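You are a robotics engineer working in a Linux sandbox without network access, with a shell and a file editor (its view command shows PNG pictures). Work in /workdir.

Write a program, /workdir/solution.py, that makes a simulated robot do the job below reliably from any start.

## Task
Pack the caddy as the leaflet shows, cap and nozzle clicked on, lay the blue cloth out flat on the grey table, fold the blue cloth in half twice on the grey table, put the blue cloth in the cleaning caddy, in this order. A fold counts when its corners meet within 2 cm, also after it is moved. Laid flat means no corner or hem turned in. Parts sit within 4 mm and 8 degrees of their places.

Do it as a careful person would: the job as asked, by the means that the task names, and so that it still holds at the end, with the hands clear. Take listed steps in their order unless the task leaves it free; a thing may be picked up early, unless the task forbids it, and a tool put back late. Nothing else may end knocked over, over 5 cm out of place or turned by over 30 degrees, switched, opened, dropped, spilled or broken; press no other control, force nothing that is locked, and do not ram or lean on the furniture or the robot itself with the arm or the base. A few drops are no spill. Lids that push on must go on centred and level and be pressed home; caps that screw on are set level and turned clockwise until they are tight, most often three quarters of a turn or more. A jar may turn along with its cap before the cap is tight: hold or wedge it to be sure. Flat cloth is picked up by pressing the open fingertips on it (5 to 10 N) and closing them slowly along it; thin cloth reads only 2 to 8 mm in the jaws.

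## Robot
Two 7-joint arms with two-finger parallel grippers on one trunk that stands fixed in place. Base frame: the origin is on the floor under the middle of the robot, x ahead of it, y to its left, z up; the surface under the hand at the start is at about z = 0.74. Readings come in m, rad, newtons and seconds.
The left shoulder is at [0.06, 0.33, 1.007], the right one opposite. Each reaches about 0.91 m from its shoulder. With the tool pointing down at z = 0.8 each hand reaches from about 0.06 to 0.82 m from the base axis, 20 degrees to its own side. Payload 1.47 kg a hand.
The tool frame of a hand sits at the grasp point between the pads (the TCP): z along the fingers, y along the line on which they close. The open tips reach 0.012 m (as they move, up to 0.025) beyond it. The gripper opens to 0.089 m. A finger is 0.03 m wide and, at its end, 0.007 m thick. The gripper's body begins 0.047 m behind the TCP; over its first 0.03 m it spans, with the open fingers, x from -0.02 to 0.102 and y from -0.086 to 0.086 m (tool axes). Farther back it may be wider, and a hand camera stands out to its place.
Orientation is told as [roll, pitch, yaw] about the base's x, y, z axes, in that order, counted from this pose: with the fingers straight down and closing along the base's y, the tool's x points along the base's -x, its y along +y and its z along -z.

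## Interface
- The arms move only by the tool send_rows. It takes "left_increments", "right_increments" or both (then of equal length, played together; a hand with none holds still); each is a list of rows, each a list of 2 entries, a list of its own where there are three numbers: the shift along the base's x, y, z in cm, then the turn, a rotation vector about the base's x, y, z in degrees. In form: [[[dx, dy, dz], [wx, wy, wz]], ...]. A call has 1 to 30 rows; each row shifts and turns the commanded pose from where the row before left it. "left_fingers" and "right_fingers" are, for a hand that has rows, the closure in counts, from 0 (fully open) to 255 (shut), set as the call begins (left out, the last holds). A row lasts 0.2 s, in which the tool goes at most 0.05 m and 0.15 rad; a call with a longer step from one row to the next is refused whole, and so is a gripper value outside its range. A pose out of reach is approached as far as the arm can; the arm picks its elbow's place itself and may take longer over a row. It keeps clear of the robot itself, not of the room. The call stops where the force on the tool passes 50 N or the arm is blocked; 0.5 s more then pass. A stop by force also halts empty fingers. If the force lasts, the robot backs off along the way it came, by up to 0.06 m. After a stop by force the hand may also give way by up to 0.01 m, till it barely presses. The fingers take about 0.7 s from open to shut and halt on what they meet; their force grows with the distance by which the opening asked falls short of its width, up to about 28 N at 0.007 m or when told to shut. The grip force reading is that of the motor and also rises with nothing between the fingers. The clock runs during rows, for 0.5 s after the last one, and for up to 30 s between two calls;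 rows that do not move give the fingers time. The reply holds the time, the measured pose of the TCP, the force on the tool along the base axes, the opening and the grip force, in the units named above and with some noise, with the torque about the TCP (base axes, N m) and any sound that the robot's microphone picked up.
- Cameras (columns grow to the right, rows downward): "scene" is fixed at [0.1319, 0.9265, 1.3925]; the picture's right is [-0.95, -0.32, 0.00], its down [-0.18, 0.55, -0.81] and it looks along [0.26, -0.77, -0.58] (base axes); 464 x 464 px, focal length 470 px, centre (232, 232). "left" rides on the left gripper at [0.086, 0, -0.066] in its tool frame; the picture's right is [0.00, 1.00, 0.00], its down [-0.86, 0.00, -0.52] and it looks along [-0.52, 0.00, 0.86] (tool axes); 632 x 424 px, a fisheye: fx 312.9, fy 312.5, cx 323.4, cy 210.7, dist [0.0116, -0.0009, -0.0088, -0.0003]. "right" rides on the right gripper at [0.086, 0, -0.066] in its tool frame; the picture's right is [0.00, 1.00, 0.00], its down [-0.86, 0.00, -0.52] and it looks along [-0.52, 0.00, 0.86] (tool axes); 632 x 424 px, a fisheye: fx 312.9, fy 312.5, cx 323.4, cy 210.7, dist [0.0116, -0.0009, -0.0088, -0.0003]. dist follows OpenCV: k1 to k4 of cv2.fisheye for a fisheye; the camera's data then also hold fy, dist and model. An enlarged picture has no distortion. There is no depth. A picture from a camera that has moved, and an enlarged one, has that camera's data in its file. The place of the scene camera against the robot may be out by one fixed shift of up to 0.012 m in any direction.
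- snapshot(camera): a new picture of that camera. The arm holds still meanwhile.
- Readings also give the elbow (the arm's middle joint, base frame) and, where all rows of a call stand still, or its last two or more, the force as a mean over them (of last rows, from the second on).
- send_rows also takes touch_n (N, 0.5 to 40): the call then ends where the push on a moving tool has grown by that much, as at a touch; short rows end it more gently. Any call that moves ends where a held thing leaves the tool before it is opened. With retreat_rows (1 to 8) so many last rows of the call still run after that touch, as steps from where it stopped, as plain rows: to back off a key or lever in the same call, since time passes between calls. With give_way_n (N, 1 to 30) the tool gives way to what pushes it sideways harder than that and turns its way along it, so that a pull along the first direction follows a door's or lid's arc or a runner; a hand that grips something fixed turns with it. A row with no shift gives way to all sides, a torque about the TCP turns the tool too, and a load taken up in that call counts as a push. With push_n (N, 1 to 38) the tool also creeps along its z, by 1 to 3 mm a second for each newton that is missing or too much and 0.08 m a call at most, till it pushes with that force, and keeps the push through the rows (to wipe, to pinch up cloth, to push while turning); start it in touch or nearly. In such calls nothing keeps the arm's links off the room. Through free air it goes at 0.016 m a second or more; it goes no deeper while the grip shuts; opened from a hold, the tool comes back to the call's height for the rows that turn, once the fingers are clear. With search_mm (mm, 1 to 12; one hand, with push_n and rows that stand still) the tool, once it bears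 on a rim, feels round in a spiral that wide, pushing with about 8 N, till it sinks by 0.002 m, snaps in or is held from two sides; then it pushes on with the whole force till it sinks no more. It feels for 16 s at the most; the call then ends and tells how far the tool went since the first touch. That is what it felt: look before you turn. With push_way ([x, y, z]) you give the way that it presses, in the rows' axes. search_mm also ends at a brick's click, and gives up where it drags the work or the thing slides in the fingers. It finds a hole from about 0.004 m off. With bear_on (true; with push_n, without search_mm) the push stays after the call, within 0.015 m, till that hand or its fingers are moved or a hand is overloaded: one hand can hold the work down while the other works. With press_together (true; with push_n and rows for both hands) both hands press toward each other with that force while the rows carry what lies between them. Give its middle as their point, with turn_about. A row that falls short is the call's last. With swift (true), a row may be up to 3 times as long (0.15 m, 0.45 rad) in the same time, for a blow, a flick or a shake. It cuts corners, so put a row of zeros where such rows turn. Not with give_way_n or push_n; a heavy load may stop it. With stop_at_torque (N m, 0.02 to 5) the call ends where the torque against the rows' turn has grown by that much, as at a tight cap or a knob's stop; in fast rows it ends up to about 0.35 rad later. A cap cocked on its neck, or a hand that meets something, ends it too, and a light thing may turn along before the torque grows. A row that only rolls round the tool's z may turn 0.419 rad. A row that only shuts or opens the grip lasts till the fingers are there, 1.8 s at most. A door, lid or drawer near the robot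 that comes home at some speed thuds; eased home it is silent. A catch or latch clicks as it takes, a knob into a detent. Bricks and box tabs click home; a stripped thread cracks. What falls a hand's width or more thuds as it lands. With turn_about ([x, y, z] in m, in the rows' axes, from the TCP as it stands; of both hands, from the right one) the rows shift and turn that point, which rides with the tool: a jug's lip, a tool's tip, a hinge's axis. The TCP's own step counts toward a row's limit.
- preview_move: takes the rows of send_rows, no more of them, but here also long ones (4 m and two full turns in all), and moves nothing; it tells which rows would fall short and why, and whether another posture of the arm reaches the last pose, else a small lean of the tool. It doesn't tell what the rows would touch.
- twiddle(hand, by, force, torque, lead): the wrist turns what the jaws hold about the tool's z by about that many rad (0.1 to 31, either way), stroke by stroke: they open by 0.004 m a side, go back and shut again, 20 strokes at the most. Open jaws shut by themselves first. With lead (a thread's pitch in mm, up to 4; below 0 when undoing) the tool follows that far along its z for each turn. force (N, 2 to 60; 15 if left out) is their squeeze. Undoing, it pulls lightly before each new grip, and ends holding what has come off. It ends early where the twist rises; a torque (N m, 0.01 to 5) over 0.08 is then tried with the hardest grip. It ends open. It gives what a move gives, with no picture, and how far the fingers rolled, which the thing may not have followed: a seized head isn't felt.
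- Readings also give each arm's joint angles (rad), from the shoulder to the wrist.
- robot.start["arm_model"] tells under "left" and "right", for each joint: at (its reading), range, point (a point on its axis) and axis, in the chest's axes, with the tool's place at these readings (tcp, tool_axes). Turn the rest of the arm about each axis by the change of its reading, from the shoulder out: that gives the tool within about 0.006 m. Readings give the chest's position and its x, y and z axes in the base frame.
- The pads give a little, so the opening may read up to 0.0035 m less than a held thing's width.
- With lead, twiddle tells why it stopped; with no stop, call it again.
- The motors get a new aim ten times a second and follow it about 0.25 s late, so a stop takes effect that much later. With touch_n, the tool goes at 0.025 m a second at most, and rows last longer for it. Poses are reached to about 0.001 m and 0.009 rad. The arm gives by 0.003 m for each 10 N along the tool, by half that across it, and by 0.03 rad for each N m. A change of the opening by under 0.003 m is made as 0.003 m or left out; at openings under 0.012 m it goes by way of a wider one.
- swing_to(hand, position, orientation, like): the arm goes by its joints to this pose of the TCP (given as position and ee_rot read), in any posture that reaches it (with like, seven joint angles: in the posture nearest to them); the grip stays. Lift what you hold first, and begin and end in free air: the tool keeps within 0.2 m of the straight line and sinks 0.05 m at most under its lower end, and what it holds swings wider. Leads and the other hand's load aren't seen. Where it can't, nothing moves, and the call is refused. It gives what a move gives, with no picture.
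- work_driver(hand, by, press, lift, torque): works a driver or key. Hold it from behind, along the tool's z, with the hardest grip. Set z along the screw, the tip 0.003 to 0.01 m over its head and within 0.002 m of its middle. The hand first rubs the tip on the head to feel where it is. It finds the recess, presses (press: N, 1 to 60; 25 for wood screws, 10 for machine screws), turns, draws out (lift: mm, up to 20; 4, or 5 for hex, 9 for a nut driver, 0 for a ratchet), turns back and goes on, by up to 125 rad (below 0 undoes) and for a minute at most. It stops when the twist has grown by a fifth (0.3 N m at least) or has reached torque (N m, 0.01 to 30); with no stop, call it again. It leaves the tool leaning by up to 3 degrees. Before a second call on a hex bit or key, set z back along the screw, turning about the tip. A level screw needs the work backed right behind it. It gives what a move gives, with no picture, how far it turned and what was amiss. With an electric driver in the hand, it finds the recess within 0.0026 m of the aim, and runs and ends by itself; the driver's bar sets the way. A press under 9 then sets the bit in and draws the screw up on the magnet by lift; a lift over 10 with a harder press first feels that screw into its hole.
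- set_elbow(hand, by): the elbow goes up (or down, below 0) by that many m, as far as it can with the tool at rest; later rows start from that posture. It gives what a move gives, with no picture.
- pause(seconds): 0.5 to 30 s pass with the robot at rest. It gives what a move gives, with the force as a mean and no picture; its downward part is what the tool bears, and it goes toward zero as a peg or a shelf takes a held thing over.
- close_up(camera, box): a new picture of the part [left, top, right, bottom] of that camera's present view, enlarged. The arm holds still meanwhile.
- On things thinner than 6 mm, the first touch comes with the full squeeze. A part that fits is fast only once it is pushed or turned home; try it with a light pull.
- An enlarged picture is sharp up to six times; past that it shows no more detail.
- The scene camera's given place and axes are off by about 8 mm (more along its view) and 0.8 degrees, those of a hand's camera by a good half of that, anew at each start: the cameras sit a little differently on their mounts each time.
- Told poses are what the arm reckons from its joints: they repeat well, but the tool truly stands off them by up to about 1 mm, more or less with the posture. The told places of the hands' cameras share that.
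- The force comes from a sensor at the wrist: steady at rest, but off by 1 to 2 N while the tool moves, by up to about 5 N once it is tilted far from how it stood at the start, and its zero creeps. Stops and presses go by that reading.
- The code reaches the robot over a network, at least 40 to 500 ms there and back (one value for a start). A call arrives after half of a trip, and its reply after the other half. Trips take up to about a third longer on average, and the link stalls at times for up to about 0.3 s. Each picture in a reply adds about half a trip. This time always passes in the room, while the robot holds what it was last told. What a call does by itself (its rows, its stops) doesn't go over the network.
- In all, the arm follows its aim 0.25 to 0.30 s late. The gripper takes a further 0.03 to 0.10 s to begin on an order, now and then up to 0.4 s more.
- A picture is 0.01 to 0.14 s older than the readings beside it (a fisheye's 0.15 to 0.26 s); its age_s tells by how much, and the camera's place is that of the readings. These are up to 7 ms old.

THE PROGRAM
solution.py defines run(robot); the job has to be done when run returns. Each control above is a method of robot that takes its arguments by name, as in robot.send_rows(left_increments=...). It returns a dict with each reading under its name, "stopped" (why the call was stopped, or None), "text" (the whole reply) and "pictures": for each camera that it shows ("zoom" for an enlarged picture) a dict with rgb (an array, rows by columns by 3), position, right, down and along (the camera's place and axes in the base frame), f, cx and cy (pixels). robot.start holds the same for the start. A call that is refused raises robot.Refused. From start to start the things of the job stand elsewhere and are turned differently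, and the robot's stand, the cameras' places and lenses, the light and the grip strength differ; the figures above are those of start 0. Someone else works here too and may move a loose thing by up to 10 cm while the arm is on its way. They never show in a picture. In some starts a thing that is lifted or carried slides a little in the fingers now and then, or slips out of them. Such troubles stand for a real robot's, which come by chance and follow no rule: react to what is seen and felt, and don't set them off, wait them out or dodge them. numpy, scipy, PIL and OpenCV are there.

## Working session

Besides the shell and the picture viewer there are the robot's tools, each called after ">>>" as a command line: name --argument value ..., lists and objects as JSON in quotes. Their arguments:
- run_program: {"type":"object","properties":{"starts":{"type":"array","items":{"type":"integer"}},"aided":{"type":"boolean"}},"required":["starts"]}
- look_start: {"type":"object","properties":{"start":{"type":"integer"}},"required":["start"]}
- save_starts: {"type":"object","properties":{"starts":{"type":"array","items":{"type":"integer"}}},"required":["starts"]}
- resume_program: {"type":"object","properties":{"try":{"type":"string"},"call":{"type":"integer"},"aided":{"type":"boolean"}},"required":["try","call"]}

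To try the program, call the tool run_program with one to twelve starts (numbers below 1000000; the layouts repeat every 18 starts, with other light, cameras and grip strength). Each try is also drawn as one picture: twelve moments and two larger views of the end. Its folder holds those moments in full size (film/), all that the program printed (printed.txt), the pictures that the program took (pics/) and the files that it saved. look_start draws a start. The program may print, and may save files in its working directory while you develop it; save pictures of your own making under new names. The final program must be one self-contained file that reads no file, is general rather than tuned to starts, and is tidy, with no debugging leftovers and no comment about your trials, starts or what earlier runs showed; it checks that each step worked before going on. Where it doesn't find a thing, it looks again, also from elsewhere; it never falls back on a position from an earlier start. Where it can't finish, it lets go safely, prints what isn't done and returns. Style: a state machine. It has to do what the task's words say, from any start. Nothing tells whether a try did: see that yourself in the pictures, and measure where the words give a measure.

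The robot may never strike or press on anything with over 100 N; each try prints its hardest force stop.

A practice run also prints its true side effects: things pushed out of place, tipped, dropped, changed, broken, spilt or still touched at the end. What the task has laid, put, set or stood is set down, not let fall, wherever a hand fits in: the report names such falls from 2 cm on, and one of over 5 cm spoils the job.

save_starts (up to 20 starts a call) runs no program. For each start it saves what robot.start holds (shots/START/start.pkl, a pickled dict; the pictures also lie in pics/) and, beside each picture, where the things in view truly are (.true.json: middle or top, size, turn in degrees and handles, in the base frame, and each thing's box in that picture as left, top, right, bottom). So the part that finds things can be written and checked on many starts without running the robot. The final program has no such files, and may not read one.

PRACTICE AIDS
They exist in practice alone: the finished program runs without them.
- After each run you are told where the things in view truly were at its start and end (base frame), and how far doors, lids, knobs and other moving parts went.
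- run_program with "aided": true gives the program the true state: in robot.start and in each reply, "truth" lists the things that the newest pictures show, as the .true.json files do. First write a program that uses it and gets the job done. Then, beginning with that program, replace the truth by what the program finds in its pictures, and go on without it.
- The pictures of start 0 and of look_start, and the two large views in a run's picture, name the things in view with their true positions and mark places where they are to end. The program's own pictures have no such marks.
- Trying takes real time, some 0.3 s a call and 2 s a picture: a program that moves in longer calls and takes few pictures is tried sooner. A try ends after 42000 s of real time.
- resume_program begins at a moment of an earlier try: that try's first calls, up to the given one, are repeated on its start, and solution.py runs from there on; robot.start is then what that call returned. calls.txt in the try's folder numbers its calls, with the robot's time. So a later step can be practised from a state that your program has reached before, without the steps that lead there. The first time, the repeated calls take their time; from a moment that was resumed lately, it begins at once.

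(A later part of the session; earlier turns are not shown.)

```bash
cd /workdir; sed -n 1,290p src/h_fold.py
```

```text
# ---------------------------------------------------------------- folding the cloth

STEPS = ("pack the caddy", "lay the cloth out flat", "fold the cloth once", "fold the cloth twice",
         "put the cloth in the caddy")


class Folder(Packer):
    """The states that lay the cloth flat, fold it twice and put it in the caddy."""

    def __init__(self, robot):
        super().__init__(robot)
        self.hem = self.quad = self.flap = self.open_side = self.overhanging = None
        self.pinches, self.lower_corners, self.misleading = {}, {}, []
        self.cloth_centre, self.skew, self.steps_done = np.array([0.44, 0.0, TABLE]), 0.0, 0

    def after_packing(self):
        self.steps_done = 1
        if self.room.cloth.any():
            self.cloth_centre = GRID[self.room.cloth].mean(0)
        return self.find_corners

    def holds_cloth(self, hands):
        return all(0.0008 < self.body.gap(hand) < 0.016 for hand in hands)

    def planner(self):
        return ClothPlanner(self.body, self.room)

    def outline(self, hand, point, radius):
        return Outline(self.cameras.look(hand, point + radius * SPOKES, 0.0))

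    def note_cloth(self, outline):
        """Takes the cloth's place from an outline, and tells whether that is where it was expected."""
        before = self.cloth_centre
        if outline.area > 0.005:
            self.cloth_centre = at_height(outline.points.mean(0), TABLE)
            self.room.cloth = paint(np.zeros(GRID.shape[:2], np.float32), outline.points, 1) > 0
        return outline.area > 0.005 and np.linalg.norm(self.cloth_centre - before) < 0.06

    def look_at_folded(self, radius):
        """The cloth's four sides as seen from straight above; the other hand meanwhile looks where the caddy is."""
        for _ in range(3):
            x, y, _ = self.cloth_centre
            caddy = self.room.slabs[CADDY].centre
            self.travel({"left": overhead(max(x, 0.32), y, 0.99 + radius, 20),
                         "right": overhead(caddy[0], min(caddy[1], y - 0.33))}, gaps=BOTH_OPEN)
            outline = self.outline("left", self.cloth_centre, radius)
            if outline.seen.mean() < 0.9:
                outline = Outline(self.cameras.look("left"))
            if self.note_cloth(outline):
                break
        self.see_slab(CADDY, self.cameras.look("right"))
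        return outline.quad

    def hover(self, poses, gap=FULL_GAP):
        """Takes the hands over those poses; if the arms get in each other's way, the farther hand goes first."""
        goals = {hand: (at_height(p, 0.86), R) for hand, (p, R) in poses.items()}
        return (self.travel(goals, gaps=dict.fromkeys(goals, gap))
                or all(self.travel({hand: goals[hand]}) for hand in sorted(goals, key=lambda hand: -goals[hand][0][0])))

    def see_pinch(self, hand, pinch, within):
        return self.outline(hand, pinch.point, within + 0.045).pinch_near(pinch, within)

    def still_there(self, hand, corner):
        """Whether a close look shows a corner of the folded cloth where it was."""
        points = self.outline(hand, corner.point, 0.07).points
        return np.linalg.norm(points[(points @ corner.outward).argmax()] - corner.point) < 0.025

    def trust(self, pinch):
        """A place's score, less for each time that a try near it came to nothing."""
        return pinch.score - 0.5 * sum(np.linalg.norm(pinch.point - point) < 0.015 for point in self.misleading)

    def find_corners(self):
        """Looks at the crumpled cloth from both sides, and picks two places on one hem to lift it by."""
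        self.attempt("find two corners of the cloth", 12)
        x, y, _ = self.cloth_centre
        x = max(min(x, GRID[self.room.cloth, 0].min(initial=1) + 0.12), 0.34)
        self.room.cloth_top, self.steps_done = TABLE + 0.075, 1
        self.travel({hand: overhead(x, y + 0.15 * side, 1.14, 22) for hand, side in SIDE.items()}, gaps=BOTH_OPEN)
        wide = {hand: self.cameras.look(hand) for hand in HANDS}
        self.see_slab(CADDY, wide["right"])
        self.see_slab(BOARD, wide["left"])
        whole = max((Outline(view) for view in wide.values()), key=lambda outline: outline.area)
        if not self.note_cloth(whole):
            return self.find_corners if whole.area > 0.005 else self.find_cloth
        planner = self.planner()
        cramped = planner.flat_place(1)[1] < 0.006
        if cramped and BOARD in self.room.slabs and not self.attempts["make room for the cloth"]:
            return self.widen_gap
        outlines = {hand: Outline(self.cameras.look(hand, whole.points[::10], 0.02)) for hand in HANDS}
        return self.choose_hem(planner, outlines)

    def whole_hems(self, outlines):
        """Pairs of corners, with how likely each is the two ends of a hem that runs counter-clockwise (1)
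        or clockwise (-1) from the right hand's to the left hand's."""
        outline = outlines["left"]
        for left, right, way in product(*(outlines[hand].corners[:5] for hand in HANDS), (1, -1)):
            start, apart = outline.index_of(right.point), np.linalg.norm(left.point - right.point)
            length = way * (outline.index_of(left.point) - start) % len(outline.points)
            if 250 < length < 400 and 0.15 < apart < CLOTH_SIDE + 0.02 and left.point[1] > right.point[1] - 0.08:
                pinches = {"left": left.pinch(left.edges[int(way < 0)]),
                           "right": right.pinch(right.edges[int(way > 0)])}
                trusts, straight = [self.trust(pinch) for pinch in pinches.values()], apart > max(0.32, length / 1100)
                wheeled = abs(unit(left.point - right.point)[0])
                merit = (min(trusts) + 0.3 * sum(trusts) + (0.6 - 0.6 * wheeled if straight else -0.3 - 0.6 * (way < 0))
                         - 50 * max(outline.hollow(start, way * length) - 0.012, 0) - 0.02 * max(length - 365, 0))
                yield merit, way, pinches, 0.135

    def part_hems(self, outlines):
        """Corners, each with a place some way along a hem that leads off from it, and how likely that hem is free."""
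        for (hand, outline), way in product(outlines.items(), (1, -1)):
            spin = -SIDE[hand] * way
            for corner, length in product(outline.corners[:3], range(150, 300, 10)):
                start = outline.index_of(corner.point)
                held, short = corner.pinch(corner.edges[int(spin > 0)]), outline.hem_at(start + spin * length, spin)
                if short and (held.point - short.point)[1] * SIDE[hand] > -0.05:
                    merit = (self.trust(held) + self.trust(short) + length / 400 + 0.3 - 0.4 * (way < 0)
                             - 40 * max(outline.hollow(start, spin * length) - 0.005, 0))
                    yield 0.2 * merit, way, {hand: held, other(hand): short}, max(0.0004 * length, 0.08)

    def choose_hem(self, planner, outlines):
        """Takes the likeliest hem that the hands can get at and lift, and finds where it is to be laid. The cloth is
        first drawn clear where the good ones lie too close to something, or moved by one hand where there is none."""
        places, crowded, single = {}, None, None
        hems = sorted([*self.whole_hems(outlines), *self.part_hems(outlines)], key=lambda hem: -hem[0])
        for merit, way, pinches, half in hems[:80]:
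            if crowded and merit < 0.9:
                break
            short_hands = tuple(hand for hand in HANDS if not pinches[hand].at_corner)
            if way not in places:
                places[way], _ = planner.flat_place(way)
            self.hem, self.pinches = replace(places[way], half=half, short_hands=short_hands), pinches
            poses, _ = holding_poses(pinches)
            routes = {hand: [pinches[hand].pose()] + route for hand, route in hoisting(poses, self.hem).items()}
            if hands_apart(poses) > 0.025 and planner.ease([routes], 0.04, 0.11)[0] > 0.02:
                return self.take_hem
            free = [hand for hand in HANDS if planner.ease([{hand: routes[hand][:1]}], 0.04)[0] > 0.02]
            if free:
                hand = max(free, key=lambda hand: self.trust(pinches[hand]))
                single = single or (self.hem, {hand: pinches[hand]})
                if len(free) == 1 and merit > 0.33 and self.attempts["draw the cloth clear"] < 3:
                    crowded = crowded or (self.hem, {hand: pinches[hand]})
        if single is None:
            return self.find_corners
        self.hem, self.pinches = crowded or single
        return self.draw_clear if crowded else self.take_one_place

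    def draw_clear(self):
        """Presses the fingertips on the place that is free, and draws the cloth towards that hand's side."""
        self.attempt("draw the cloth clear", 3)
        (hand, pinch), = self.pinches.items()
        p, R = pinch.pose(0.02, -0.008)
        towards = unit(SIDE[hand] * self.hem.line + 2 * (self.hem.middle - self.cloth_centre))
        shifts = np.linspace(0, 0.085, 18)[:, None] * towards
        way = shifts[max(self.planner().free_run(p, R, shifts) - 1, 0)]
        if self.hover({hand: (p, R)}, 0.02) and self.see_pinch(hand, pinch, 0.025):
            self.go({hand: [(p + z * UP, R) for z in (0.06, 0.03, 0.008)]}, 0.02)
            self.go({hand: [(p, R)] * 3}, push_n=5)
            self.shift([hand], [way], 0.008, push_n=5)
            self.shift([hand], [0.02 * UP, 0.08 * UP], 0.02)
            self.cloth_centre = self.cloth_centre + way / 2
        return self.find_corners

    def find_cloth(self):
        x, y = LOOKOUTS[self.attempt("find the cloth", 6) % len(LOOKOUTS)]
        self.note_cloth(Outline(self.look_down_on(x, y)))
        return self.find_corners

    def widen_gap(self):
        """Pushes the end of the board that is in the cloth's way a little aside."""
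        self.attempt("make room for the cloth", 1)
        board = self.room.slabs[BOARD]
        side = np.sign(board.own(self.room.slabs[CADDY].centre)[0])
        self.push_board(side, {along: 5 * board.place([0, along, 0])[1] for along in (-0.11, -0.08, 0.08, 0.11)}, 0.06)
        return self.find_corners

    def pinch_hem(self, pinches):
        """Pinches those places after a close look, and tells whether all are then held; if not, none is."""
        todo = {hand: pinch for hand, pinch in pinches.items() if not self.holds_cloth([hand])}
        for gap, outside, within in ((0.04, 0.005, 0.025), (0.05, 0.01, 0.04)):
            if not self.hover({hand: pinch.pose() for hand, pinch in todo.items()}, gap):
                break
            seen = {hand: self.see_pinch(hand, pinch, within) for hand, pinch in todo.items()}
            if None in seen.values():
                self.misleading += [todo[hand].point for hand in todo if seen[hand] is None]
                break
            poses = {hand: pinch.pose(gap, outside) for hand, pinch in seen.items()}
            self.go({hand: [(p + z * UP, R) for z in (0.06, 0.03, 0.008)] for hand, (p, R) in poses.items()}, 0.02)
            self.go({hand: [pose] * 3 for hand, pose in poses.items()}, push_n=7)
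            self.shift(seen, [0.0005 * UP] * 2, gap=0)
            todo = {hand: seen[hand] for hand in seen if not self.holds_cloth([hand])}
            if not todo:
                return True
            self.shift(todo, [0.02 * UP, 0.06 * UP], 0.02)
        self.misleading += [pinch.point for pinch in todo.values()]
        for hand in set(pinches) - set(todo):
            self.body.move(hand, at_height(self.body.at(hand), 0.803), step=0.02)
            self.let_cloth_go([hand], pinches[hand].out)
        return False

    def let_cloth_go(self, hands, out):
        """Opens while moving outward, so that the pinched pleat unrolls."""
        self.shift(hands, [0.05 * out, 0.05 * out + 0.03 * UP], 0.025, 0.05)

    def take_hem(self):
        poses, first = holding_poses(self.pinches)
        if first is not None:
            if not self.pinch_hem({first: self.pinches[first]}):
                return self.find_corners
            self.shift([first], [poses[first][0] - self.pinches[first].pose()[0]], 0.02)
        return self.hang_cloth if self.pinch_hem(self.pinches) else self.find_corners

    def take_one_place(self):
        self.park(other(*self.pinches))
        return self.trail_cloth if self.pinch_hem(self.pinches) else self.find_corners

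    def trail_cloth(self):
        """Draws a cloth that only one hand holds across the middle of the free table, to be taken up anew."""
        self.attempt("move the cloth to the middle of the table", 4)
        for hand in [hand for hand in HANDS if self.holds_cloth([hand])][:1]:
            route = [replace(self.hem, half=half).poses(0, z)[hand] for half, z in TRAILING]
            self.shift([hand], [0.04 * UP])
            self.park(other(hand))
            self.body.follow({hand: self.body.rows_along(hand, self.body.way_round(hand, *route[0]), 0.035)})
            self.go({hand: route}, 0.03)
            self.let_cloth_go([hand], self.hem.out)
            self.cloth_centre, self.misleading = self.hem.middle, []
        return self.find_corners

    def hang_cloth(self):
        """Lifts the cloth till it hangs free, and stretches the hem between the hands; one that is held short of
        a corner is to be laid that much less to that side."""
        tries = self.attempt("lay the cloth flat", 7)
        self.go(hoisting({hand: self.body.pose(hand) for hand in HANDS}, self.hem))
        if self.holds_cloth(HANDS) and self.hem.short_hands != HANDS:
            self.go(replace(self.hem, half=0.175).routes(LAYING[:1]), touch_n=2)
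        if not self.holds_cloth(HANDS):
            return self.trail_cloth
        self.hem.half = np.linalg.norm(self.body.at("left") - self.body.at("right")) / 2 - 0.002
        aside = sum(SIDE[hand] for hand in self.hem.short_hands) * (self.hem.half - Hem.half)
        self.hem.middle = self.hem.middle + aside * self.hem.line
        return self.brush_out if tries > 2 and tries % 2 else self.draw_out

    def brush_out(self):
        """Drags the lower hem over the table on its other face, which opens a corner that stays turned under."""
        self.go(self.hem.routes(BRUSHING[:1] * 4), 0.035)
        self.go(self.hem.routes(BRUSHING[1:] + LAYING[:1] * 4), 0.03)
        return self.draw_out

    def draw_out(self):
        """Draws the hanging cloth out over the table, and lets its hem go."""
        self.go(self.hem.routes(LAYING), 0.035)
        self.let_cloth_go(HANDS, self.hem.out)
        self.cloth_centre, self.misleading = self.hem.middle, []
        return self.check_flat

    def check_flat(self):
        self.quad = self.look_at_folded(0.24)
        if self.quad is None or not self.quad.is_flat(0.009 + 0.0015 * self.attempts["lay the cloth flat"]):
            return self.find_corners
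        self.room.cloth_top, self.steps_done = TABLE + 0.03, 2
        return self.first_fold

    def first_fold(self):
        """Lifts the cloth by a hem, and turns it so that the hands can later take an end of the strip side by side."""
        self.attempt("fold the cloth", 5)
        planner = self.planner()
        self.hem = planner.strip_place()
        out = planner.side_to_lift(self.quad, self.hem)
        self.skew = self.quad.skew(out)
        if not self.pinch_hem(self.quad.pinches(out)):
            return self.check_flat
        self.hem.half = np.linalg.norm(self.body.at("left") - self.body.at("right")) / 2
        self.go(peeling({hand: self.body.pose(hand) for hand in HANDS}, self.quad.centre, self.hem), 0.035)
        return self.lay_half

    def lay_half(self):
        """Drags the lower hem over the table till its corners trail, lays half of the cloth down and looks where they
        lie; it is lifted again if one of them is turned in."""
        hem, tries = self.hem, self.attempt("lay half of the cloth down", 15)
        self.body.still(HANDS, 2)
        self.go(hem.routes(HALVING[1:]), 0.03)
        if not self.holds_cloth(HANDS):
            return self.put_cloth_down
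        self.lower_corners, whole = {}, True
        for hand, side in SIDE.items():
            expected = Corner(hem.middle + side * CLOTH_SIDE / 2 * hem.line, np.array([-hem.out, -side * hem.line]))
            outline = self.outline(hand, expected.point, 0.09)
            seen = outline.square_corner(expected, 0.05)
```

```bash
cd /workdir; sed -n 291,540p src/h_fold.py; cat src/i_run.py
```

```text
            self.lower_corners[hand] = (seen or expected).point
            whole &= seen is not None and outline.distance_to(seen.point) < 0.013
        if whole or tries % 3 == 0:
            return self.close_first_fold
        self.go(hem.routes([(-0.1, 0.95), (0.0, 1.1), HALVING[0]]), 0.035)
        return self.lay_half

    def put_cloth_down(self):
        """Lets a cloth that one hand has lost down on the table, to be laid out anew."""
        self.go({hand: [(at_height(self.body.at(hand), 0.815), None)] for hand in HANDS}, 0.03)
        self.let_cloth_go(HANDS, self.hem.out)
        self.cloth_centre = self.hem.middle
        return self.find_corners

    def close_first_fold(self):
        """Brings the held corners down on the lower ones, sharing the cloth's skew out along and across. At the far end
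        the lower layer is always left standing out a little, so that the second fold can get under it."""
        share = max(self.skew / 2, 0.005)
        outward = {"left": max(2 * self.skew - 3 * share, -0.004), "right": -share}
        targets = [self.lower_corners[hand] + outward[hand] * self.hem.out + (share - side * INSET) * self.hem.line
                   for hand, side in SIDE.items()]
        line = unit(at_height(targets[0] - targets[1], 0))
        self.hem = Hem(np.mean(targets, axis=0), line, np.cross(UP, line), self.hem.half)
        self.go(self.hem.routes([(-0.057, 0.825), (-0.045, 0.81)]), 0.02)
        self.let_cloth_go(HANDS, self.hem.out)
        self.cloth_centre, self.open_side = self.hem.middle - CLOTH_SIDE / 4 * self.hem.out, self.hem.out
        return self.check_first_fold

    def check_first_fold(self):
        self.quad = self.look_at_folded(0.22)
        if self.quad is None or not self.quad.measures(CLOTH_SIDE + 0.004, CLOTH_SIDE / 2, 0.022):
            return self.unfold if self.quad else self.find_corners
        self.steps_done, self.open_side = 3, self.quad.normal(self.open_side)
        return self.second_fold

    def pinch_end(self, corner, end, beyond, level, force):
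        """Pinches an end of the folded cloth with the hands side by side, and tells whether both hold it. The outer
        fingers come down that far beyond its hem, at that level, and plough it up against the inner ones."""
        gap, lean = 0.048, turn(np.radians(4) * np.cross(UP, end))
        across = np.cross(end, UP) * np.sign(np.cross(end, UP) @ self.open_side)
        tips = {hand: (at_height(place + beyond * end, level), lean @ tool_axes(azimuth_of(camera)))
                for hand, (place, camera) in side_by_side(corner.point, end, across).items()}
        poses = {hand: (by_tip(tip, R, gap, end), R) for hand, (tip, R) in tips.items()}
        self.hover({hand: (p + (0.02 if hand == "right" else 0.1) * R[:, 0], R) for hand, (p, R) in poses.items()})
        if not self.still_there("right", corner):
            return False
        sinking = {hand: [(p + z * UP, R) for z in (0.07, 0.012, 0.003)] for hand, (p, R) in poses.items()}
        self.go(sinking, 0.025, gap)
        if not all(self.body.is_at(hand, p + 0.003 * UP, R, 0.006) for hand, (p, R) in poses.items()):
            self.shift(HANDS, [0.08 * UP])
            return False
        self.go({hand: [(p - 0.001 * UP, R)] * 3 for hand, (p, R) in poses.items()}, push_n=force)
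        for share in (2 / 3, 1 / 3):
            self.shift(HANDS, [-gap / 6 * end], gap=share * gap, push_n=force)
        self.shift(HANDS, [-0.005 * end + 0.001 * UP] * 2, gap=0)
        return self.holds_cloth(HANDS) or self.let_end_go(end)

    def let_end_go(self, end):
        self.shift(HANDS, [np.zeros(3), 0.02 * end + 0.01 * UP, 0.02 * end + 0.06 * UP], 0.02, 0.03)

    def second_fold(self):
        """Takes both layers at the far end, from the table up; a thin pleat in the left hand has only the upper one."""
        tries, end = self.attempt("fold the cloth again", 7), self.quad.normal(np.cross(UP, self.open_side))
        self.flap = corner, end = self.quad.corner(self.open_side + 2 * end), end
        if not self.pinch_end(corner, end, 0.005, TABLE + 0.0003, 5):
            return self.check_first_fold
        if tries % 2 and self.body.gap("left") < DOUBLE_PLEAT:
            self.let_end_go(end)
            return self.check_first_fold
        return self.close_second_fold

    def close_second_fold(self):
        """Turns the end over, looks whether the strip has slid meanwhile, and wipes the held hems on to the near ones.
        The flap draws in sideways as it unrolls, so it is carried a little towards the open side."""
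        corner, end = self.flap
        across, target = np.cross(end, UP), self.quad.corner(self.open_side - 2 * end)
        goal = target.point + 0.045 * end + ((self.body.at("right") - corner.point) @ across + 0.004) * across
        way = at_height(goal - self.body.at("right"), 0)
        arc = ((0.02, 0.02), (0.2, 0.09), (0.5, 0.12), (0.8, 0.075))
        self.shift(HANDS, [share * way + z * UP for share, z in arc], 0.025)
        seen = self.outline("right", target.point, 0.08).square_corner(target, 0.03) or target
        way = at_height(goal + (seen.point - target.point) @ end * end, 0.781) - self.body.at("right")
        self.shift(HANDS, [way + 0.012 * end + 0.015 * UP, way], 0.02)
        self.shift(HANDS, [-0.065 * end, -0.07 * end + 0.03 * UP], 0.02, 0.03)
        poses = {hand: self.body.pose(hand) for hand in HANDS}
        self.go({hand: [(p + 0.06 * R[:, 0] + 0.07 * UP, R)] for hand, (p, R) in poses.items()})
        self.cloth_centre = target.point + CLOTH_SIDE / 4 * (end - across)
        return self.check_second_fold

    def check_second_fold(self):
        self.quad = self.look_at_folded(0.15)
        if self.quad is None or not self.quad.measures(CLOTH_SIDE / 2 + 0.003, CLOTH_SIDE / 2 + 0.003, 0.025):
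            return self.unfold if self.quad else self.find_corners
        self.steps_done, self.open_side = 4, self.quad.normal(self.open_side)
        return self.push_to_edge

    def unfold(self):
        """Takes a badly folded cloth by its top layer alone, so that it falls open as it is lifted."""
        self.attempt("unfold the cloth", 3)
        self.steps_done, end = 1, self.quad.normal(np.cross(self.open_side, UP))
        if not self.pinch_end(self.quad.corner(self.open_side + 2 * end), end, -0.012, TABLE + 0.007, 3):
            return self.check_second_fold
        hem, _ = self.planner().flat_place(-1)
        self.hem = replace(hem, middle=hem.middle + [0, TAKE_APART / 2 - Hem.half, 0], half=TAKE_APART / 2,
                           short_hands=HANDS)
        return self.hang_cloth

    def open_corner(self):
        """The corner of the twice folded cloth at which its own four corners lie."""
        return self.quad.corner(self.open_side + np.cross(self.open_side, UP))

    def push_to_edge(self):
        """The right hand's lower pad waits below the table's edge, and the left hand's open fingers push the folded
        cloth by its far side till its open corner stands out over that pad."""
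        self.attempt("bring the cloth to the table's edge", 6)
        corner, forward = self.open_corner().point, self.quad.normal(np.cross(self.open_side, UP))
        back = np.mean([self.quad.corner(side * self.open_side - forward).point for side in (1, -1)], axis=0)
        touch = at_height(back - 0.011 * forward, TABLE + tip_length(FULL_GAP) + 0.0015)
        R = tool_axes(azimuth_of(-forward))

        def short_of_edge(point, x=NEAR_EDGE - OVERHANG):
            return max((x - point[0]) / forward[0], 0) * forward

        def waiting(y, z=TABLE - 0.0195):
            return under_edge(NEAR_EDGE - 0.006, y + 0.011, z)

        beside = (corner + short_of_edge(corner))[1] - 0.04
        if not self.travel({"left": (at_height(touch - 0.016 * forward, 0.86), R), "right": waiting(beside, 0.82)},
                           gaps={"left": FULL_GAP, "right": 0.08}):
            return self.check_second_fold
        if not self.still_there("left", self.quad.corner(self.open_side - forward)):
            return self.check_second_fold
        sinking = [under_edge(NEAR_EDGE - 0.009, beside, TABLE + z) for z in (0.015, -0.005)] + [waiting(beside)] * 2
        self.go({"left": [(touch - 0.016 * forward + z * UP, R) for z in (0.02, 0.002, 0, 0)], "right": sinking}, 0.02)
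        push = short_of_edge(corner, NEAR_EDGE + 0.005)
        for _ in range(4):
            touch, corner = touch + push, corner + push
            step = 0.012 if push[0] < -0.03 else 0.005
            self.go({"right": [waiting((corner + short_of_edge(corner))[1])], "left": [(touch, R)]}, step)
            self.cloth_centre = corner + CLOTH_SIDE / 4 * (-forward - self.open_side)
            corner = self.see_overhang(corner)
            if corner is None:
                break
            push = short_of_edge(corner)
            if push[0] > -0.002:
                self.overhanging = corner
                return self.take_folded
        return self.leave_edge

    def see_overhang(self, expected):
        """The open corner as the right hand sees it from the side: how near the layers reach, and how far to the right.
        Only what is close to the cloth's bulk counts, since the table's narrow rim may look blue too."""
        view = self.cameras.look("right", expected, 0.05)
        blue = np.uint8(view.coloured("blue"))
        blue, bulk = (cv2.morphologyEx(blue, cv2.MORPH_OPEN, np.ones((width, width))) for width in (3, 13))
        points = view.on_level(np.argwhere(blue & cv2.dilate(bulk, np.ones((41, 41))))[:, ::-1], CLOTH_LEVEL)
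        points = points[np.linalg.norm(points - expected, axis=1) < 0.05]
        if len(points) < 100:
            return None
        x = points[:, 0].min()
        return np.array([x, points[points[:, 0] < x + 0.02, 1].min(), CLOTH_LEVEL])

    def leave_edge(self):
        """Takes the hands up from the table's edge and apart, to look at the folded cloth anew."""
        left, right = (self.body.at(hand) for hand in HANDS)
        self.go({"left": [(left + [0.004, 0, 0.004], None), (at_height(left, 0.87), None),
                          (at_height(left + [0, 0.1, 0], 0.95), None)],
                 "right": [(right + [-0.004, 0, 0.004], None), (at_height(right - [0.004, 0, 0], 0.87), None),
                           (at_height(right + [0.1, -0.08, 0], 0.95), tool_axes(-np.pi / 2))]}, 0.025)
        return self.check_second_fold

    def take_folded(self):
        """Raises the pad under the open corner, slides it in while the left hand holds against, and takes the four
        layers by their faces; then lifts a little and looks whether one of them has stayed behind."""
        tries, corner = self.attempt("pick up the folded cloth", 4), self.overhanging
        y, inside = corner[1] + 0.011, (NEAR_EDGE + 0.007, corner[1] + 0.011, TABLE + 0.005, 38)
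        rising = [(NEAR_EDGE - 0.006, y, TABLE + z, lean) for z, lean in ((-0.019, 30), (-0.004, 33), (0.004, 38))]
        self.go({"right": [under_edge(*station) for station in rising + [inside]]}, 0.005)
        if not self.body.is_at("right", *under_edge(*inside), 0.004):
            return self.leave_edge
        for gap in (0.055, 0.035, 0.018, 0.0):
            self.go({"right": [under_edge(*inside, max(gap, 0.006))]}, gap=gap)
        self.shift(["left"], [[0.012, 0, 0], [0.012, 0, 0.1]], 0.025)
        p, R = self.body.pose("right")
        self.go({"right": [(p + [0.004, 0, 0.02], R), (p + [0.035, 0.012, 0.07], R)]}, 0.015)
        patch = corner + box_points((0.008, 0.022), (0.006, 0.018), (0, 0), 0.003)
        view = self.cameras.look("right", corner, 0.06)
        left_behind = tries <= 2 and np.nanmean(view.sample(view.coloured("blue"), patch)) > 0.5
        if self.holds_cloth(["right"]) and not left_behind:
            return self.hoist_folded
        self.go({"right": [(p + [0.012, 0, 0.02], R), (p + [0.008, 0, 0.003], R)]}, 0.015)
        self.shift(["right"], [np.zeros(3), [-0.03, 0, 0.012], [-0.04, 0, 0.08]], 0.015, 0.04)
        return self.leave_edge

    def hoist_folded(self):
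        """Lifts the cloth till it hangs by that corner."""
        p, R = self.body.pose("right")
        self.travel({"left": overhead(*LOOKOUTS[0])})
        hanging = p + [0.085, 0, 0.23]
        self.go({"right": [(p + [0.035, 0, 0.06], R), (hanging, tool_axes(-np.pi / 2)),
                           (at_height(hanging, STOWING[0][1]), None)]}, 0.03)
        return self.stow_folded

    def stow_folded(self):
        """Carries the cloth to the caddy, looks whether that is still in its place, and draws it into the tray."""
        self.attempt("find the caddy's tray", 6)
        (route, way), before = self.planner().stowing(), self.room.slabs[CADDY].place(CADDY.outline)
        self.body.follow({"right": self.body.rows_along("right", self.body.way_round("right", *route[0]), 0.035)})
        self.body.still(["right"], 2)
        if not self.holds_cloth(["right"]):
            return self.find_corners
        view = self.cameras.look("right")
        self.confirm_slab(CADDY, view, view.coloured("blue")) or self.see_slab(CADDY, view)
        if np.abs(self.room.slabs[CADDY].place(CADDY.outline) - before).max() > 0.012:
            return self.stow_folded
        self.go({"right": route}, 0.025)
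        if not self.body.is_at("right", *route[-1], 0.015):
            raise GiveUp("the hand doesn't get down into the caddy's tray")
        self.shift(["right"], [0.012 * way + 0.004 * UP, 0.03 * way + 0.03 * UP, 0.03 * way + 0.08 * UP], 0.015, 0.035)
        return self.check_stowed

    def check_stowed(self):
        """Looks whether the cloth lies within the tray and still has its folded size."""
        caddy = self.room.slabs[CADDY]
        tray = caddy.place(CADDY.pockets[0].mean(0))
        self.travel({"right": overhead(*tray[:2], 1.1, 20)}, gaps={"right": FULL_GAP})
        outline = Outline(self.cameras.look("right", tray + 0.17 * SPOKES, 0.0), HOLE_FLOOR + 0.008)
        own = caddy.own(outline.points[::10])
        beyond = np.abs(own - CADDY.pockets[0].mean(0)) - np.ptp(CADDY.pockets[0], axis=0) / 2
        if outline.area < 0.7 * (CLOTH_SIDE / 2) ** 2 or beyond[:, :2].max() > 0.015:
            raise GiveUp("the cloth doesn't lie within the caddy's tray")
        self.steps_done = 5
        return self.finish

    def finish(self):
        for hand in HANDS:
            self.park(hand)

    def let_everything_go(self):
        """Lowers what the hands hold till it rests on something, opens them and takes them clear."""
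        for hand in (hand for hand in HANDS if 0.0008 < self.body.gap(hand) < 0.055 and self.body.grips(hand)):
            self.body.move(hand, at_height(self.body.at(hand), LOW), step=0.01, touch_n=3)
            self.let_go(hand, FULL_GAP)
        self.finish()


def run(robot):
    job = Folder(robot)
    state = job.look_round
    try:
        while state is not None:
            state = state()
    except (GiveUp, robot.Refused) as reason:
        job.let_everything_go()
        print(f"Stopped: {reason}. Not done: {'; '.join(STEPS[job.steps_done:])}.")
```

```bash
cd /workdir; cat src/f_cloth.py
```

```text
# ---------------------------------------------------------------- the cloth

CLOTH_SIDE, CLOTH_LEVEL, INSET = 0.35, TABLE + 0.002, 0.018


@dataclass
class Pinch:
    """A place on a hem: the hem's direction from there to the other hand's place, its outward normal, and how much it
    looks like a hem that lies flat. The hand's camera points to the other hand at a corner, elsewhere away from it."""
    point: np.ndarray
    along: np.ndarray
    out: np.ndarray
    score: float
    at_corner: bool

    def pose(self, gap=0.04, outside=0.005):
        """Fingers astride the hem, the outer one on the table, and a little way in from a corner."""
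        p = self.point + INSET * self.at_corner * self.along - (gap / 2 - outside) * self.out
        return at_height(p, LOW), tool_axes(azimuth_of(self.along if self.at_corner else -self.along))


@dataclass
class Corner:
    """A corner of the cloth's outline: the two edges that leave it, clockwise and counter-clockwise round the cloth,
    and how much it looks like a corner of the hem that lies flat."""
    point: np.ndarray
    edges: np.ndarray
    score: float = 1.0

    @property
    def outward(self):
        return -unit(self.edges.sum(0))

    def pinch(self, direction):
        """The place beside the corner on that one of its edges which runs most nearly that way."""
        along = self.edges[(self.edges @ direction).argmax()]
        out = np.cross(along, UP) * np.sign(np.cross(along, UP) @ self.outward)
        return Pinch(self.point, along, out, self.score, True)


def fit_line(points):
    """A point on the best line through the points, and its direction from the first to the last."""
    middle = points.mean(0)
    along = np.linalg.svd(points - middle, full_matrices=False)[2][0]
    return middle, along if along @ (points[-1] - points[0]) > 0 else -along


def meeting_point(first, second):
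    (a, along_a), (b, along_b) = first, second
    return a + along_a * np.cross(b - a, along_b)[2] / (np.cross(along_a, along_b)[2] or 1e-9)


class Outline:
    """The cloth's outline in a picture, laid on the table: counter-clockwise, a point to the millimetre."""

    def __init__(self, view, level=CLOTH_LEVEL):
        self.view = view
        blue = cv2.morphologyEx(np.uint8(view.coloured("blue") & ~view.fingers), cv2.MORPH_OPEN, np.ones((3, 3)))
        contours = cv2.findContours(blue, cv2.RETR_EXTERNAL, cv2.CHAIN_APPROX_NONE)[0]
        pixels = max(contours, key=cv2.contourArea, default=np.zeros((1, 1, 2), int))[:, 0]
        unseen = cv2.dilate(np.uint8(np.pad(view.fingers, 1, constant_values=True)), np.ones((9, 9)))[1:-1, 1:-1]
        points = np.c_[view.on_level(gaussian_filter1d(np.float64(pixels), 1.5, axis=0, mode="wrap"), level),
                       unseen[pixels[:, 1], pixels[:, 0]]]
        area = cv2.contourArea(np.float32(points[:, :2]), oriented=True)
        points = np.r_[points, points[:1]][::1 if area > 0 else -1]
        walked = np.r_[0, np.cumsum(np.minimum(np.linalg.norm(np.diff(points[:, :2], axis=0), axis=1), 0.01))]
        millimetres = np.arange(0, walked[-1] + 1e-9, 0.001)
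        points = np.column_stack([np.interp(millimetres, walked, column) for column in points.T])
        self.points, self.seen, self.area = points[:, :3], points[:, 3] < 0.5, abs(area)

    def stretch(self, start, first, last):
        """The points from so many millimetres along the outline to so many, either way."""
        steps = (start + np.arange(first, last, np.sign(last - first))) % len(self.points)
        return self.points[steps][self.seen[steps]]

    def unevenness(self, points):
        """How much the cloth's shade varies over those points; creases and ridges make it vary."""
        shade = self.view.sample(self.view.rgb[..., 2], points)
        shade = shade[shade > 0]
        return shade.std() / shade.mean() if len(shade) else 1.0

    def hem_at(self, index, spin):
        """The place at that point for a hand that comes along the outline counter-clockwise (1) or clockwise (-1)."""
        points = self.stretch(index, -25 * spin, 40 * spin)
        if len(points) < 45:
            return None
        middle, ahead = fit_line(points)
        out = spin * np.cross(ahead, UP)
        point = middle + (self.points[index % len(self.points)] - middle) @ ahead * ahead
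        offsets = np.array(list(product(np.linspace(-0.02, 0.02, 6), np.linspace(-0.04, -0.004, 6))))
        score = 1 - np.abs((points - middle) @ out).max() / 0.005 - 4 * self.unevenness(point + offsets @ [ahead, out])
        return Pinch(point, -ahead, out, score, False)

    def corner_at(self, index, near=4, far=22):
        sides = [self.stretch(index, way * near, way * far) for way in (-1, 1)]
        if min(len(side) for side in sides) < 0.4 * (far - near):
            return None
        lines = [fit_line(side) for side in sides]
        point, edges = meeting_point(*lines), np.array([along for _, along in lines])
        runs = []
        for way, along in zip((-1, 1), edges):
            away = self.stretch(index, way * near, way * 120) - point
            astray = np.abs(np.cross(away, along)[:, 2]) > 0.0012 + 0.08 * (away @ along)
            runs.append(away[np.r_[astray, True].argmax() - 1] @ along * ~astray[0])
        blunt = np.linalg.norm(self.points[index] - point) - 2 * self.view.grain(point)
        shares = np.array(list(product(np.linspace(0.004, 0.03, 6), repeat=2)))
        uneven = self.unevenness(point + shares[shares.sum(1) < 0.045] @ edges)
        score = (1 - abs(angle(*edges) - np.pi / 2) / 0.6 - max(blunt, 0) / 0.004 - 4 * uneven
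                 - np.clip(1 - np.array(runs) / 0.045, 0, 1).sum())
        return Corner(point, edges, score)

    @cached_property
    def corners(self):
        """The places where the outline turns by about a right angle, the best first."""
        before, after = (unit(way * (np.roll(self.points, -9 * way, 0) - self.points)) for way in (-1, 1))
        turning = np.arctan2(np.cross(before, after)[:, 2], (before * after).sum(1)) * self.seen
        peaks = np.flatnonzero((turning > 0.75) & (turning == maximum_filter1d(turning, 21, mode="wrap")))
        found = [self.corner_at(index) for index in peaks]
        return sorted((corner for corner in found if corner and corner.score > -2), key=lambda corner: -corner.score)

    def index_of(self, point):
        return int(np.linalg.norm(self.points - point, axis=1).argmin())

    def hollow(self, start, length):
        """How deep the deepest bay is in a stretch of the outline; a free hem has none."""
        points = np.float32(self.stretch(start, 0, length)[::5, :2])
        hull = cv2.convexHull(points)
        return max((cv2.pointPolygonTest(hull, (float(x), float(y)), True) for x, y in points), default=1.0)

    def corner_near(self, point, outward, within):
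        """The best corner near that point which faces about that way."""
        near = [corner for corner in self.corners
                if np.linalg.norm((corner.point - point)[:2]) < within and angle(corner.outward, outward) < 0.7]
        return max(near, key=lambda corner: corner.score - 25 * np.linalg.norm((corner.point - point)[:2]),
                   default=None)

    def pinch_near(self, expected, within):
        """The same kind of place to pinch as the expected one, near it and turned about the same way."""
        if expected.at_corner:
            corner = (self.corner_near(expected.point, expected.out - expected.along, within)
                      or self.square_corner(Corner(expected.point, np.array([expected.along, -expected.out])), 0.015))
            return corner and corner.pinch(expected.along)
        seen = self.hem_at(self.index_of(expected.point), int(np.sign(np.cross(expected.along, expected.out)[2])))
        fits = seen and np.linalg.norm(seen.point - expected.point) < within and angle(seen.out, expected.out) < 0.5
        return seen if fits else None

    def square_corner(self, expected, within):
        """Where two straight sides would meet near the expected corner, whether or not its tip is curled."""
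        near = np.linalg.norm(self.points - expected.point, axis=1) < within + 0.03
        tip = int(np.where(near, self.points @ expected.outward, -9).argmax())
        corner = self.corner_at(tip, 20, 60) if near.any() else None
        fits = corner and np.linalg.norm(corner.point - expected.point) < within and abs(np.dot(*corner.edges)) < 0.3
        return corner if fits else None

    def distance_to(self, point):
        return np.linalg.norm(self.points - point, axis=1).min()

    @cached_property
    def quad(self):
        """The outline taken as four straight sides, if it is all in view."""
        if self.area < 0.01 or self.seen.mean() < 0.9:
            return None
        box = cv2.boxPoints(cv2.minAreaRect(np.float32(self.points[:, :2])))
        ends = np.sort([(self.points[:, :2] @ way).argmax() for way in box - box.mean(0)])
        lengths = (np.roll(ends, -1) - ends) % len(self.points)
        sides = [self.stretch(end, 3, max(length - 3, 4)) for end, length in zip(ends, lengths)]
        if min(len(side) for side in sides) < 60:
            return None
        lines = [fit_line(side[len(side) // 8:-len(side) // 8]) for side in sides]
        points = np.array([meeting_point(lines[i - 1], lines[i]) for i in range(4)])
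        dents = [np.cross(along, side - middle)[:, 2].max() for side, (middle, along) in zip(sides, lines)]
        return Quad(points, self.points[ends], np.array(dents))


@dataclass
class Quad:
    """Four sides, counter-clockwise: where they meet, the outline's tips there, and how far each is dented."""
    points: np.ndarray
    tips: np.ndarray
    dents: np.ndarray

    @property
    def centre(self):
        return self.points.mean(0)

    @property
    def lengths(self):
        return np.linalg.norm(np.roll(self.points, -1, 0) - self.points, axis=1)

    def corner(self, direction):
        """The corner that lies most nearly that way from the middle."""
        i = int((unit(self.points - self.centre) @ direction).argmax())
        return Corner(self.points[i], unit(self.points[[i - 1, (i + 1) % 4]] - self.points[i]))

    def normal(self, direction):
        """The outward normal of the side that faces most nearly that way."""
        normals = unit(np.cross(np.roll(self.points, -1, 0) - self.points, UP))
        return normals[(normals @ direction).argmax()]

    def pinches(self, out):
        """The hands' places at the two ends of the side with that normal."""
        line = np.cross(out, UP)
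        return {hand: self.corner(out + side * line).pinch(-side * line) for hand, side in SIDE.items()}

    def skew(self, out):
        """How far the side with that normal is shifted against the opposite one, towards the left hand's end."""
        left, right = (pinch.point for pinch in self.pinches(out).values())
        far_right, far_left = (pinch.point for pinch in self.pinches(-out).values())
        return (left + right - far_left - far_right) @ unit(far_left - far_right) / 2

    def measures(self, long, short, within):
        """Whether the sides are straight and of those lengths."""
        expected = np.array([long, short] * 2)
        off = min(np.abs(self.lengths - sides).max() for sides in (expected, expected[::-1]))
        return off < within and self.dents.max() < 0.6 * within

    def is_flat(self, within):
        """A hem that is turned in shortens two sides; a corner that is turned in leaves a dent."""
        full_sized = self.lengths.min() > CLOTH_SIDE - within and self.lengths.max() < CLOTH_SIDE + 0.02
        return full_sized and self.dents.max() < within


# ---------------------------------------------------------------- how to handle the cloth

HANG, LOW = 1.12, TABLE + 0.0275
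LAYING = [(-0.2335, HANG), (-0.2335, 1.1), (-0.18, 1.076), (-0.135, 1.058), (-0.1, 1.038), (0.0915, 0.82),
          (0.1315, 0.804)]
BRUSHING = [(0.1, HANG + 0.005), (0.1, 1.096), (0.07, 1.078), (0.0, 1.066), (-0.1, 1.05), (-0.16, 1.04), (-0.2, 1.09)]
HALVING = [(0.065, HANG + 0.005), (0.062, 1.096), (0.035, 1.078), (-0.04, 1.066), (-0.075, 1.052), (-0.11, 1.03),
           (-0.2, 0.915), (-0.16, 0.885), (-0.12, 0.845)]
TRAILING = [(-0.1, 1.15), (-0.1, 1.1), (-0.05, 1.03), (0.12, 0.84), (0.16, 0.804)]
TAKE_FROM_SIDE, TAKE_APART, DOUBLE_PLEAT, OVERHANG = 0.014, 0.127, 0.0062, 0.019
STOWING = [(-0.141, 1.15), (-0.141, 1.04), (-0.141, 0.99), (-0.111, 0.965), (-0.061, 0.93), (0.055, 0.818),
           (0.083, 0.794)]


@dataclass
class Hem:
    """A hem stretched between the hands: a point that its middle passes over, the direction to the left hand,
    its outward normal, half the distance between the hands, and the hands that hold it short of a corner."""
    middle: np.ndarray
    line: np.ndarray
    out: np.ndarray
    half: float = 0.157
    short_hands: tuple = ()

    def poses(self, along, z):
        """Both hands' poses at that distance outward and that height; they lean forward where the reach is long."""
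        poses = {}
        for hand, side in SIDE.items():
            p = at_height(self.middle + side * self.half * self.line + along * self.out, z)
            reaching = np.clip(2.5 * (np.hypot(p[0], p[1] - 0.33 * side) - 0.6) + z - HANG, 0, 0.4)
            camera = side * self.line * (1 if hand in self.short_hands else -1)
            poses[hand] = p, turn([0, -reaching, 0]) @ tool_axes(azimuth_of(camera))
        return poses

    def routes(self, stations):
        return {hand: [self.poses(*station)[hand] for station in stations] for hand in HANDS}

    def border(self, first, last):
        """Points over the ground that the cloth covers between two stations."""
        points = box_points((first, last), (-self.half - 0.018, self.half + 0.018), (0, 0), 0.02)
        return self.middle + points @ [self.out, self.line, UP]


def hands_apart(poses):
    """The least distance between the two hands while they pinch."""
    left, right = (p + hand_shape(0.0, 0.05)[1] @ R.T for p, R in poses.values())
    return np.linalg.norm(left[:, None] - right, axis=-1).min()


def holding_poses(pinches):
    """The hands' poses once both have pinched; and the hand, if the places are so close that one is needed,
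    that goes first and draws its corner back to make room."""
    poses, first = {hand: pinches[hand].pose() for hand in HANDS}, "right" if pinches["right"].at_corner else "left"
    if hands_apart(poses) > 0.04:
        return poses, None
    p, R = poses[first]
    return poses | {first: (p - 0.04 * pinches[first].along + 0.03 * UP, R)}, first


def wheeling(starts, ends):
    """Routes that take both hands from one pair of poses to another, wheeling round the point between them."""
    middles = [(poses["left"][0] + poses["right"][0]) / 2 for poses in (starts, ends)]
    spans = [(poses["left"][0] - poses["right"][0]) / 2 for poses in (starts, ends)]
    swing = (azimuth_of(spans[1]) - azimuth_of(spans[0]) + np.pi) % (2 * np.pi) - np.pi
    routes = {hand: [] for hand in HANDS}
    for share, (hand, side) in product(np.linspace(0, 1, 7)[1:], SIDE.items()):
        half = np.interp(share, (0, 1), np.linalg.norm(spans, axis=1)) * heading(azimuth_of(spans[0]) + share * swing)
        R = turn(share * rotvec(ends[hand][1] @ starts[hand][1].T)) @ starts[hand][1]
        routes[hand].append((middles[0] + share * (middles[1] - middles[0]) + side * half, R))
    return routes


def hoisting(poses, hem):
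    """Routes from the table up to where the cloth hangs before it is laid out."""
    lifted = {hand: (p + 0.05 * UP, R) for hand, (p, R) in poses.items()}
    return {hand: [lifted[hand]] + route for hand, route in wheeling(lifted, hem.poses(*LAYING[0])).items()}


def peeling(poses, centre, strip):
    """Routes that peel the flat cloth off the table by a hem, and bring it to where it hangs before the first fold."""
    span = poses["left"][0] - poses["right"][0]
    line, half = unit(at_height(span, 0)), np.linalg.norm(span) / 2
    lifted = Hem(centre, line, np.cross(UP, line), half)
    to_middle_line = -centre[1] * lifted.out[1]
    rising = lifted.routes([(0.07, 1.0), (max(to_middle_line, 0.04), HANG + 0.01)])
    hanging = replace(strip, half=half).poses(*HALVING[0])
    turning = wheeling({hand: route[-1] for hand, route in rising.items()}, hanging)
    return {hand: [(p + 0.03 * UP, R)] + rising[hand] + turning[hand] for hand, (p, R) in poses.items()}


def by_tip(tip, R, gap, side):
    """The tool's place when the end of the pad on that side is at the tip."""
    return tip - tip_length(gap) * R[:, 2] - gap / 2 * R[:, 1] * np.sign(R[:, 1] @ side)


def side_by_side(corner, end, open_side):
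    """For each hand, its place on the end of a strip and its camera's direction, away from the other hand."""
    first = "left" if open_side[1] > 0 else "right"
    return {first: (corner - TAKE_FROM_SIDE * open_side, open_side),
            other(first): (corner - (TAKE_FROM_SIDE + TAKE_APART) * open_side, -open_side)}


def under_edge(x, y, z, lean=30, gap=0.08):
    """The right hand's pose, leaning over the table's edge by so many degrees, with its lower pad's end there."""
    R = turn([0, -np.radians(lean), 0]) @ tool_axes(-np.pi / 2)
    return by_tip(np.array([x, y, z]), R, gap, -heading(0)), R


class ClothPlanner:
    """Chooses where on the table the cloth is handled, and from which side."""

    def __init__(self, body, room):
        self.arms, self.room = body.arms, room
        heights = room.heights(with_cloth=False)
        self.obstacles = Obstacles(heights)
        bare = np.uint8((heights < TABLE + 0.004) & (GRID[..., 0] < FAR_EDGE - 0.05))
        inside, outside = (cv2.distanceTransform(mask, cv2.DIST_L2, 5) for mask in (bare, 1 - bare))
        self.free = CELL * (inside - outside)

    def has_room(self, p, R, gap):
        """For each pose, whether the hand keeps clear of what stands on the table."""
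        fingers, rest = hand_shape(0.0, gap)
        return ((self.obstacles.clearance(p + 0.004 * UP, R, fingers, 0.0025) > 0)
                & (self.obstacles.clearance(p, R, rest, 0.008) > 0))

    def free_run(self, p, R, shifts):
        """How many of those shifts, from the first on, a hand that is open to pinch can make."""
        return int(np.r_[self.has_room(p + shifts, np.array([R] * len(shifts)), 0.04), False].argmin())

    def ease(self, options, gap=0.05, apart=0.0):
        """For each option, a route for each hand in it: the joints' slack, less where a hand comes too near something
        or the arms too near each other; below zero it can't be done."""
        eases, spines = [], []
        for hand in options[0]:
            p, R = (np.array(column) for column in zip(*(pose for option in options for pose in option[hand])))
            q = self.arms[hand].postures(p, R)
            slack = np.minimum(self.arms[hand].slack(q), 0.3)
            ease = np.where(self.has_room(p, R, gap), slack, -0.5).reshape(len(options), -1)
            wraps = (np.abs(np.diff(q[:, 6].reshape(ease.shape), axis=1)) > np.pi).any(1)
            eases.append(np.where(wraps, -0.5, ease.min(1)))
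            spines.append(self.arms[hand].spine(q))
        if len(spines) == 2:
            distances = np.linalg.norm(spines[0][:, :, None] - spines[1][:, None], axis=-1)
            eases.append(8 * (distances.reshape(len(options), -1).min(1) - apart))
        return np.min(eases, axis=0)

    def room_for(self, points):
        return float(look_up(self.free, points).min())

    def flat_place(self, way):
        """Where to lay the cloth, away from the robot (1) or towards it (-1), and how much room it has there."""
        hems = [Hem(np.array([x, y, TABLE]), heading(yaw + np.pi / 2), way * heading(yaw)) for x, y, yaw in
                product(np.arange(0.43, 0.545, 0.01), np.arange(-0.13, 0.17, 0.005), np.radians(range(-24, 25, 6)))]
        rooms = np.array([self.room_for(hem.border(-0.19, 0.18)) for hem in hems])
        merits = np.minimum(rooms, 0.035) - [0.08 * abs(hem.middle[0] - 0.46) + 0.03 * abs(hem.middle[1])
                                             + 0.015 * abs(hem.line[0]) for hem in hems]
        best = np.argsort(-merits)[:60]
        eases = self.ease([hems[i].routes(LAYING[::2] + [(0.185, 0.804)]) for i in best])
        i = best[np.argmax(merits[best] + 0.04 * eases - (eases < 0.03))]
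        return hems[i], rooms[i]

    def strip_place(self):
        """Where the open side of the once folded cloth is to lie, so that the hands can then work side by side on it
        and push it to where the right hand can reach under the table's edge."""
        hems = []
        turns = np.radians(range(66, 85, 3))
        for x, y, turned in product(np.arange(0.41, 0.48, 0.015), np.arange(-0.09, 0.15, 0.015), turns):
            out = -heading(turned)
            hems.append(Hem(np.array([x, y, TABLE]) + CLOTH_SIDE / 4 * out, heading(turned + np.pi / 2), out))
        exits = np.array([hem.middle + (NEAR_EDGE - hem.middle[0]) / hem.line[0] * hem.line for hem in hems])
        rooms = np.array([self.room_for(np.r_[hem.border(-0.2, 0.05), np.linspace(point, point - 0.19 * hem.out, 10)])
                          for hem, point in zip(hems, exits)])
        merits = 8 * np.minimum(rooms, 0.03) - 5 * np.maximum(-0.04 - exits[:, 1], 0)
        best = np.argsort(-merits, kind="stable")[:max((merits > 0.12).sum(), 30)]
        hems = [hems[i] for i in best]
        halving = self.ease([hem.routes(HALVING[:1] + HALVING[4::2] + [(0.01, 0.81)]) for hem in hems], apart=0.15)
        quartering = self.ease([{hand: [(at_height(place + along * hem.line, z), tool_axes(azimuth_of(camera)))
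                                        for along, z in ((-0.18, LOW), (0, 0.89), (0.19, LOW + 0.01))]
                                 for hand, (place, camera) in side_by_side(hem.middle, hem.line, hem.out).items()}
                                for hem in hems])
        return hems[np.argmax(np.minimum(halving, quartering) + merits[best])]

    def side_to_lift(self, quad, strip):
        """The normal of the hem for the first fold. A cloth is never quite square: the hem should be one whose skew
        leaves the lower layer standing out at the strip's far end, where the second fold takes both layers."""
        near, right, left = (quad.normal(heading(azimuth)) for azimuth in (np.pi, -np.pi / 2, np.pi / 2))
        if quad.skew(near) > -0.002:
            return near
        options = []
        for out in (right, left):
            poses = {hand: pinch.pose() for hand, pinch in quad.pinches(out).items()}
            options.append({hand: [poses[hand]] + route for hand, route in peeling(poses, quad.centre, strip).items()})
        return (near, right, left)[np.argmax([0.02, *np.minimum(self.ease(options, 0.04, 0.11), 0.09)])]

    def stowing(self):
        """The right hand's poses that draw the cloth, hanging by its open corner, along a diagonal of the caddy's tray,
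        and the way that it goes. The cloth lands the same way up as it lay, or its layers would slide apart."""
        caddy, options = self.room.slabs[CADDY], []
        tray = caddy.place(CADDY.pockets[0].mean(0))
        for tilt, across in product(np.radians([33, 22, 10]), (1, -1)):
            way = unit(caddy.place([across, -1, 0]) - caddy.centre)
            start, aside = tray - (0.044 - 0.066 * tilt) * np.cross(UP, way), 0.027 * unit(tray - caddy.centre)
            R = tool_axes(azimuth_of(way) + np.pi / 2, tilt)
            route = [(at_height(start + along * way + aside * (along < 0), z), R) for along, z in STOWING]
            options.append((route, way))
        eases = self.ease([{"right": route} for route, _ in options], 0.03)
        return options[int(np.argmax(np.minimum(eases, 0.15)))]
```

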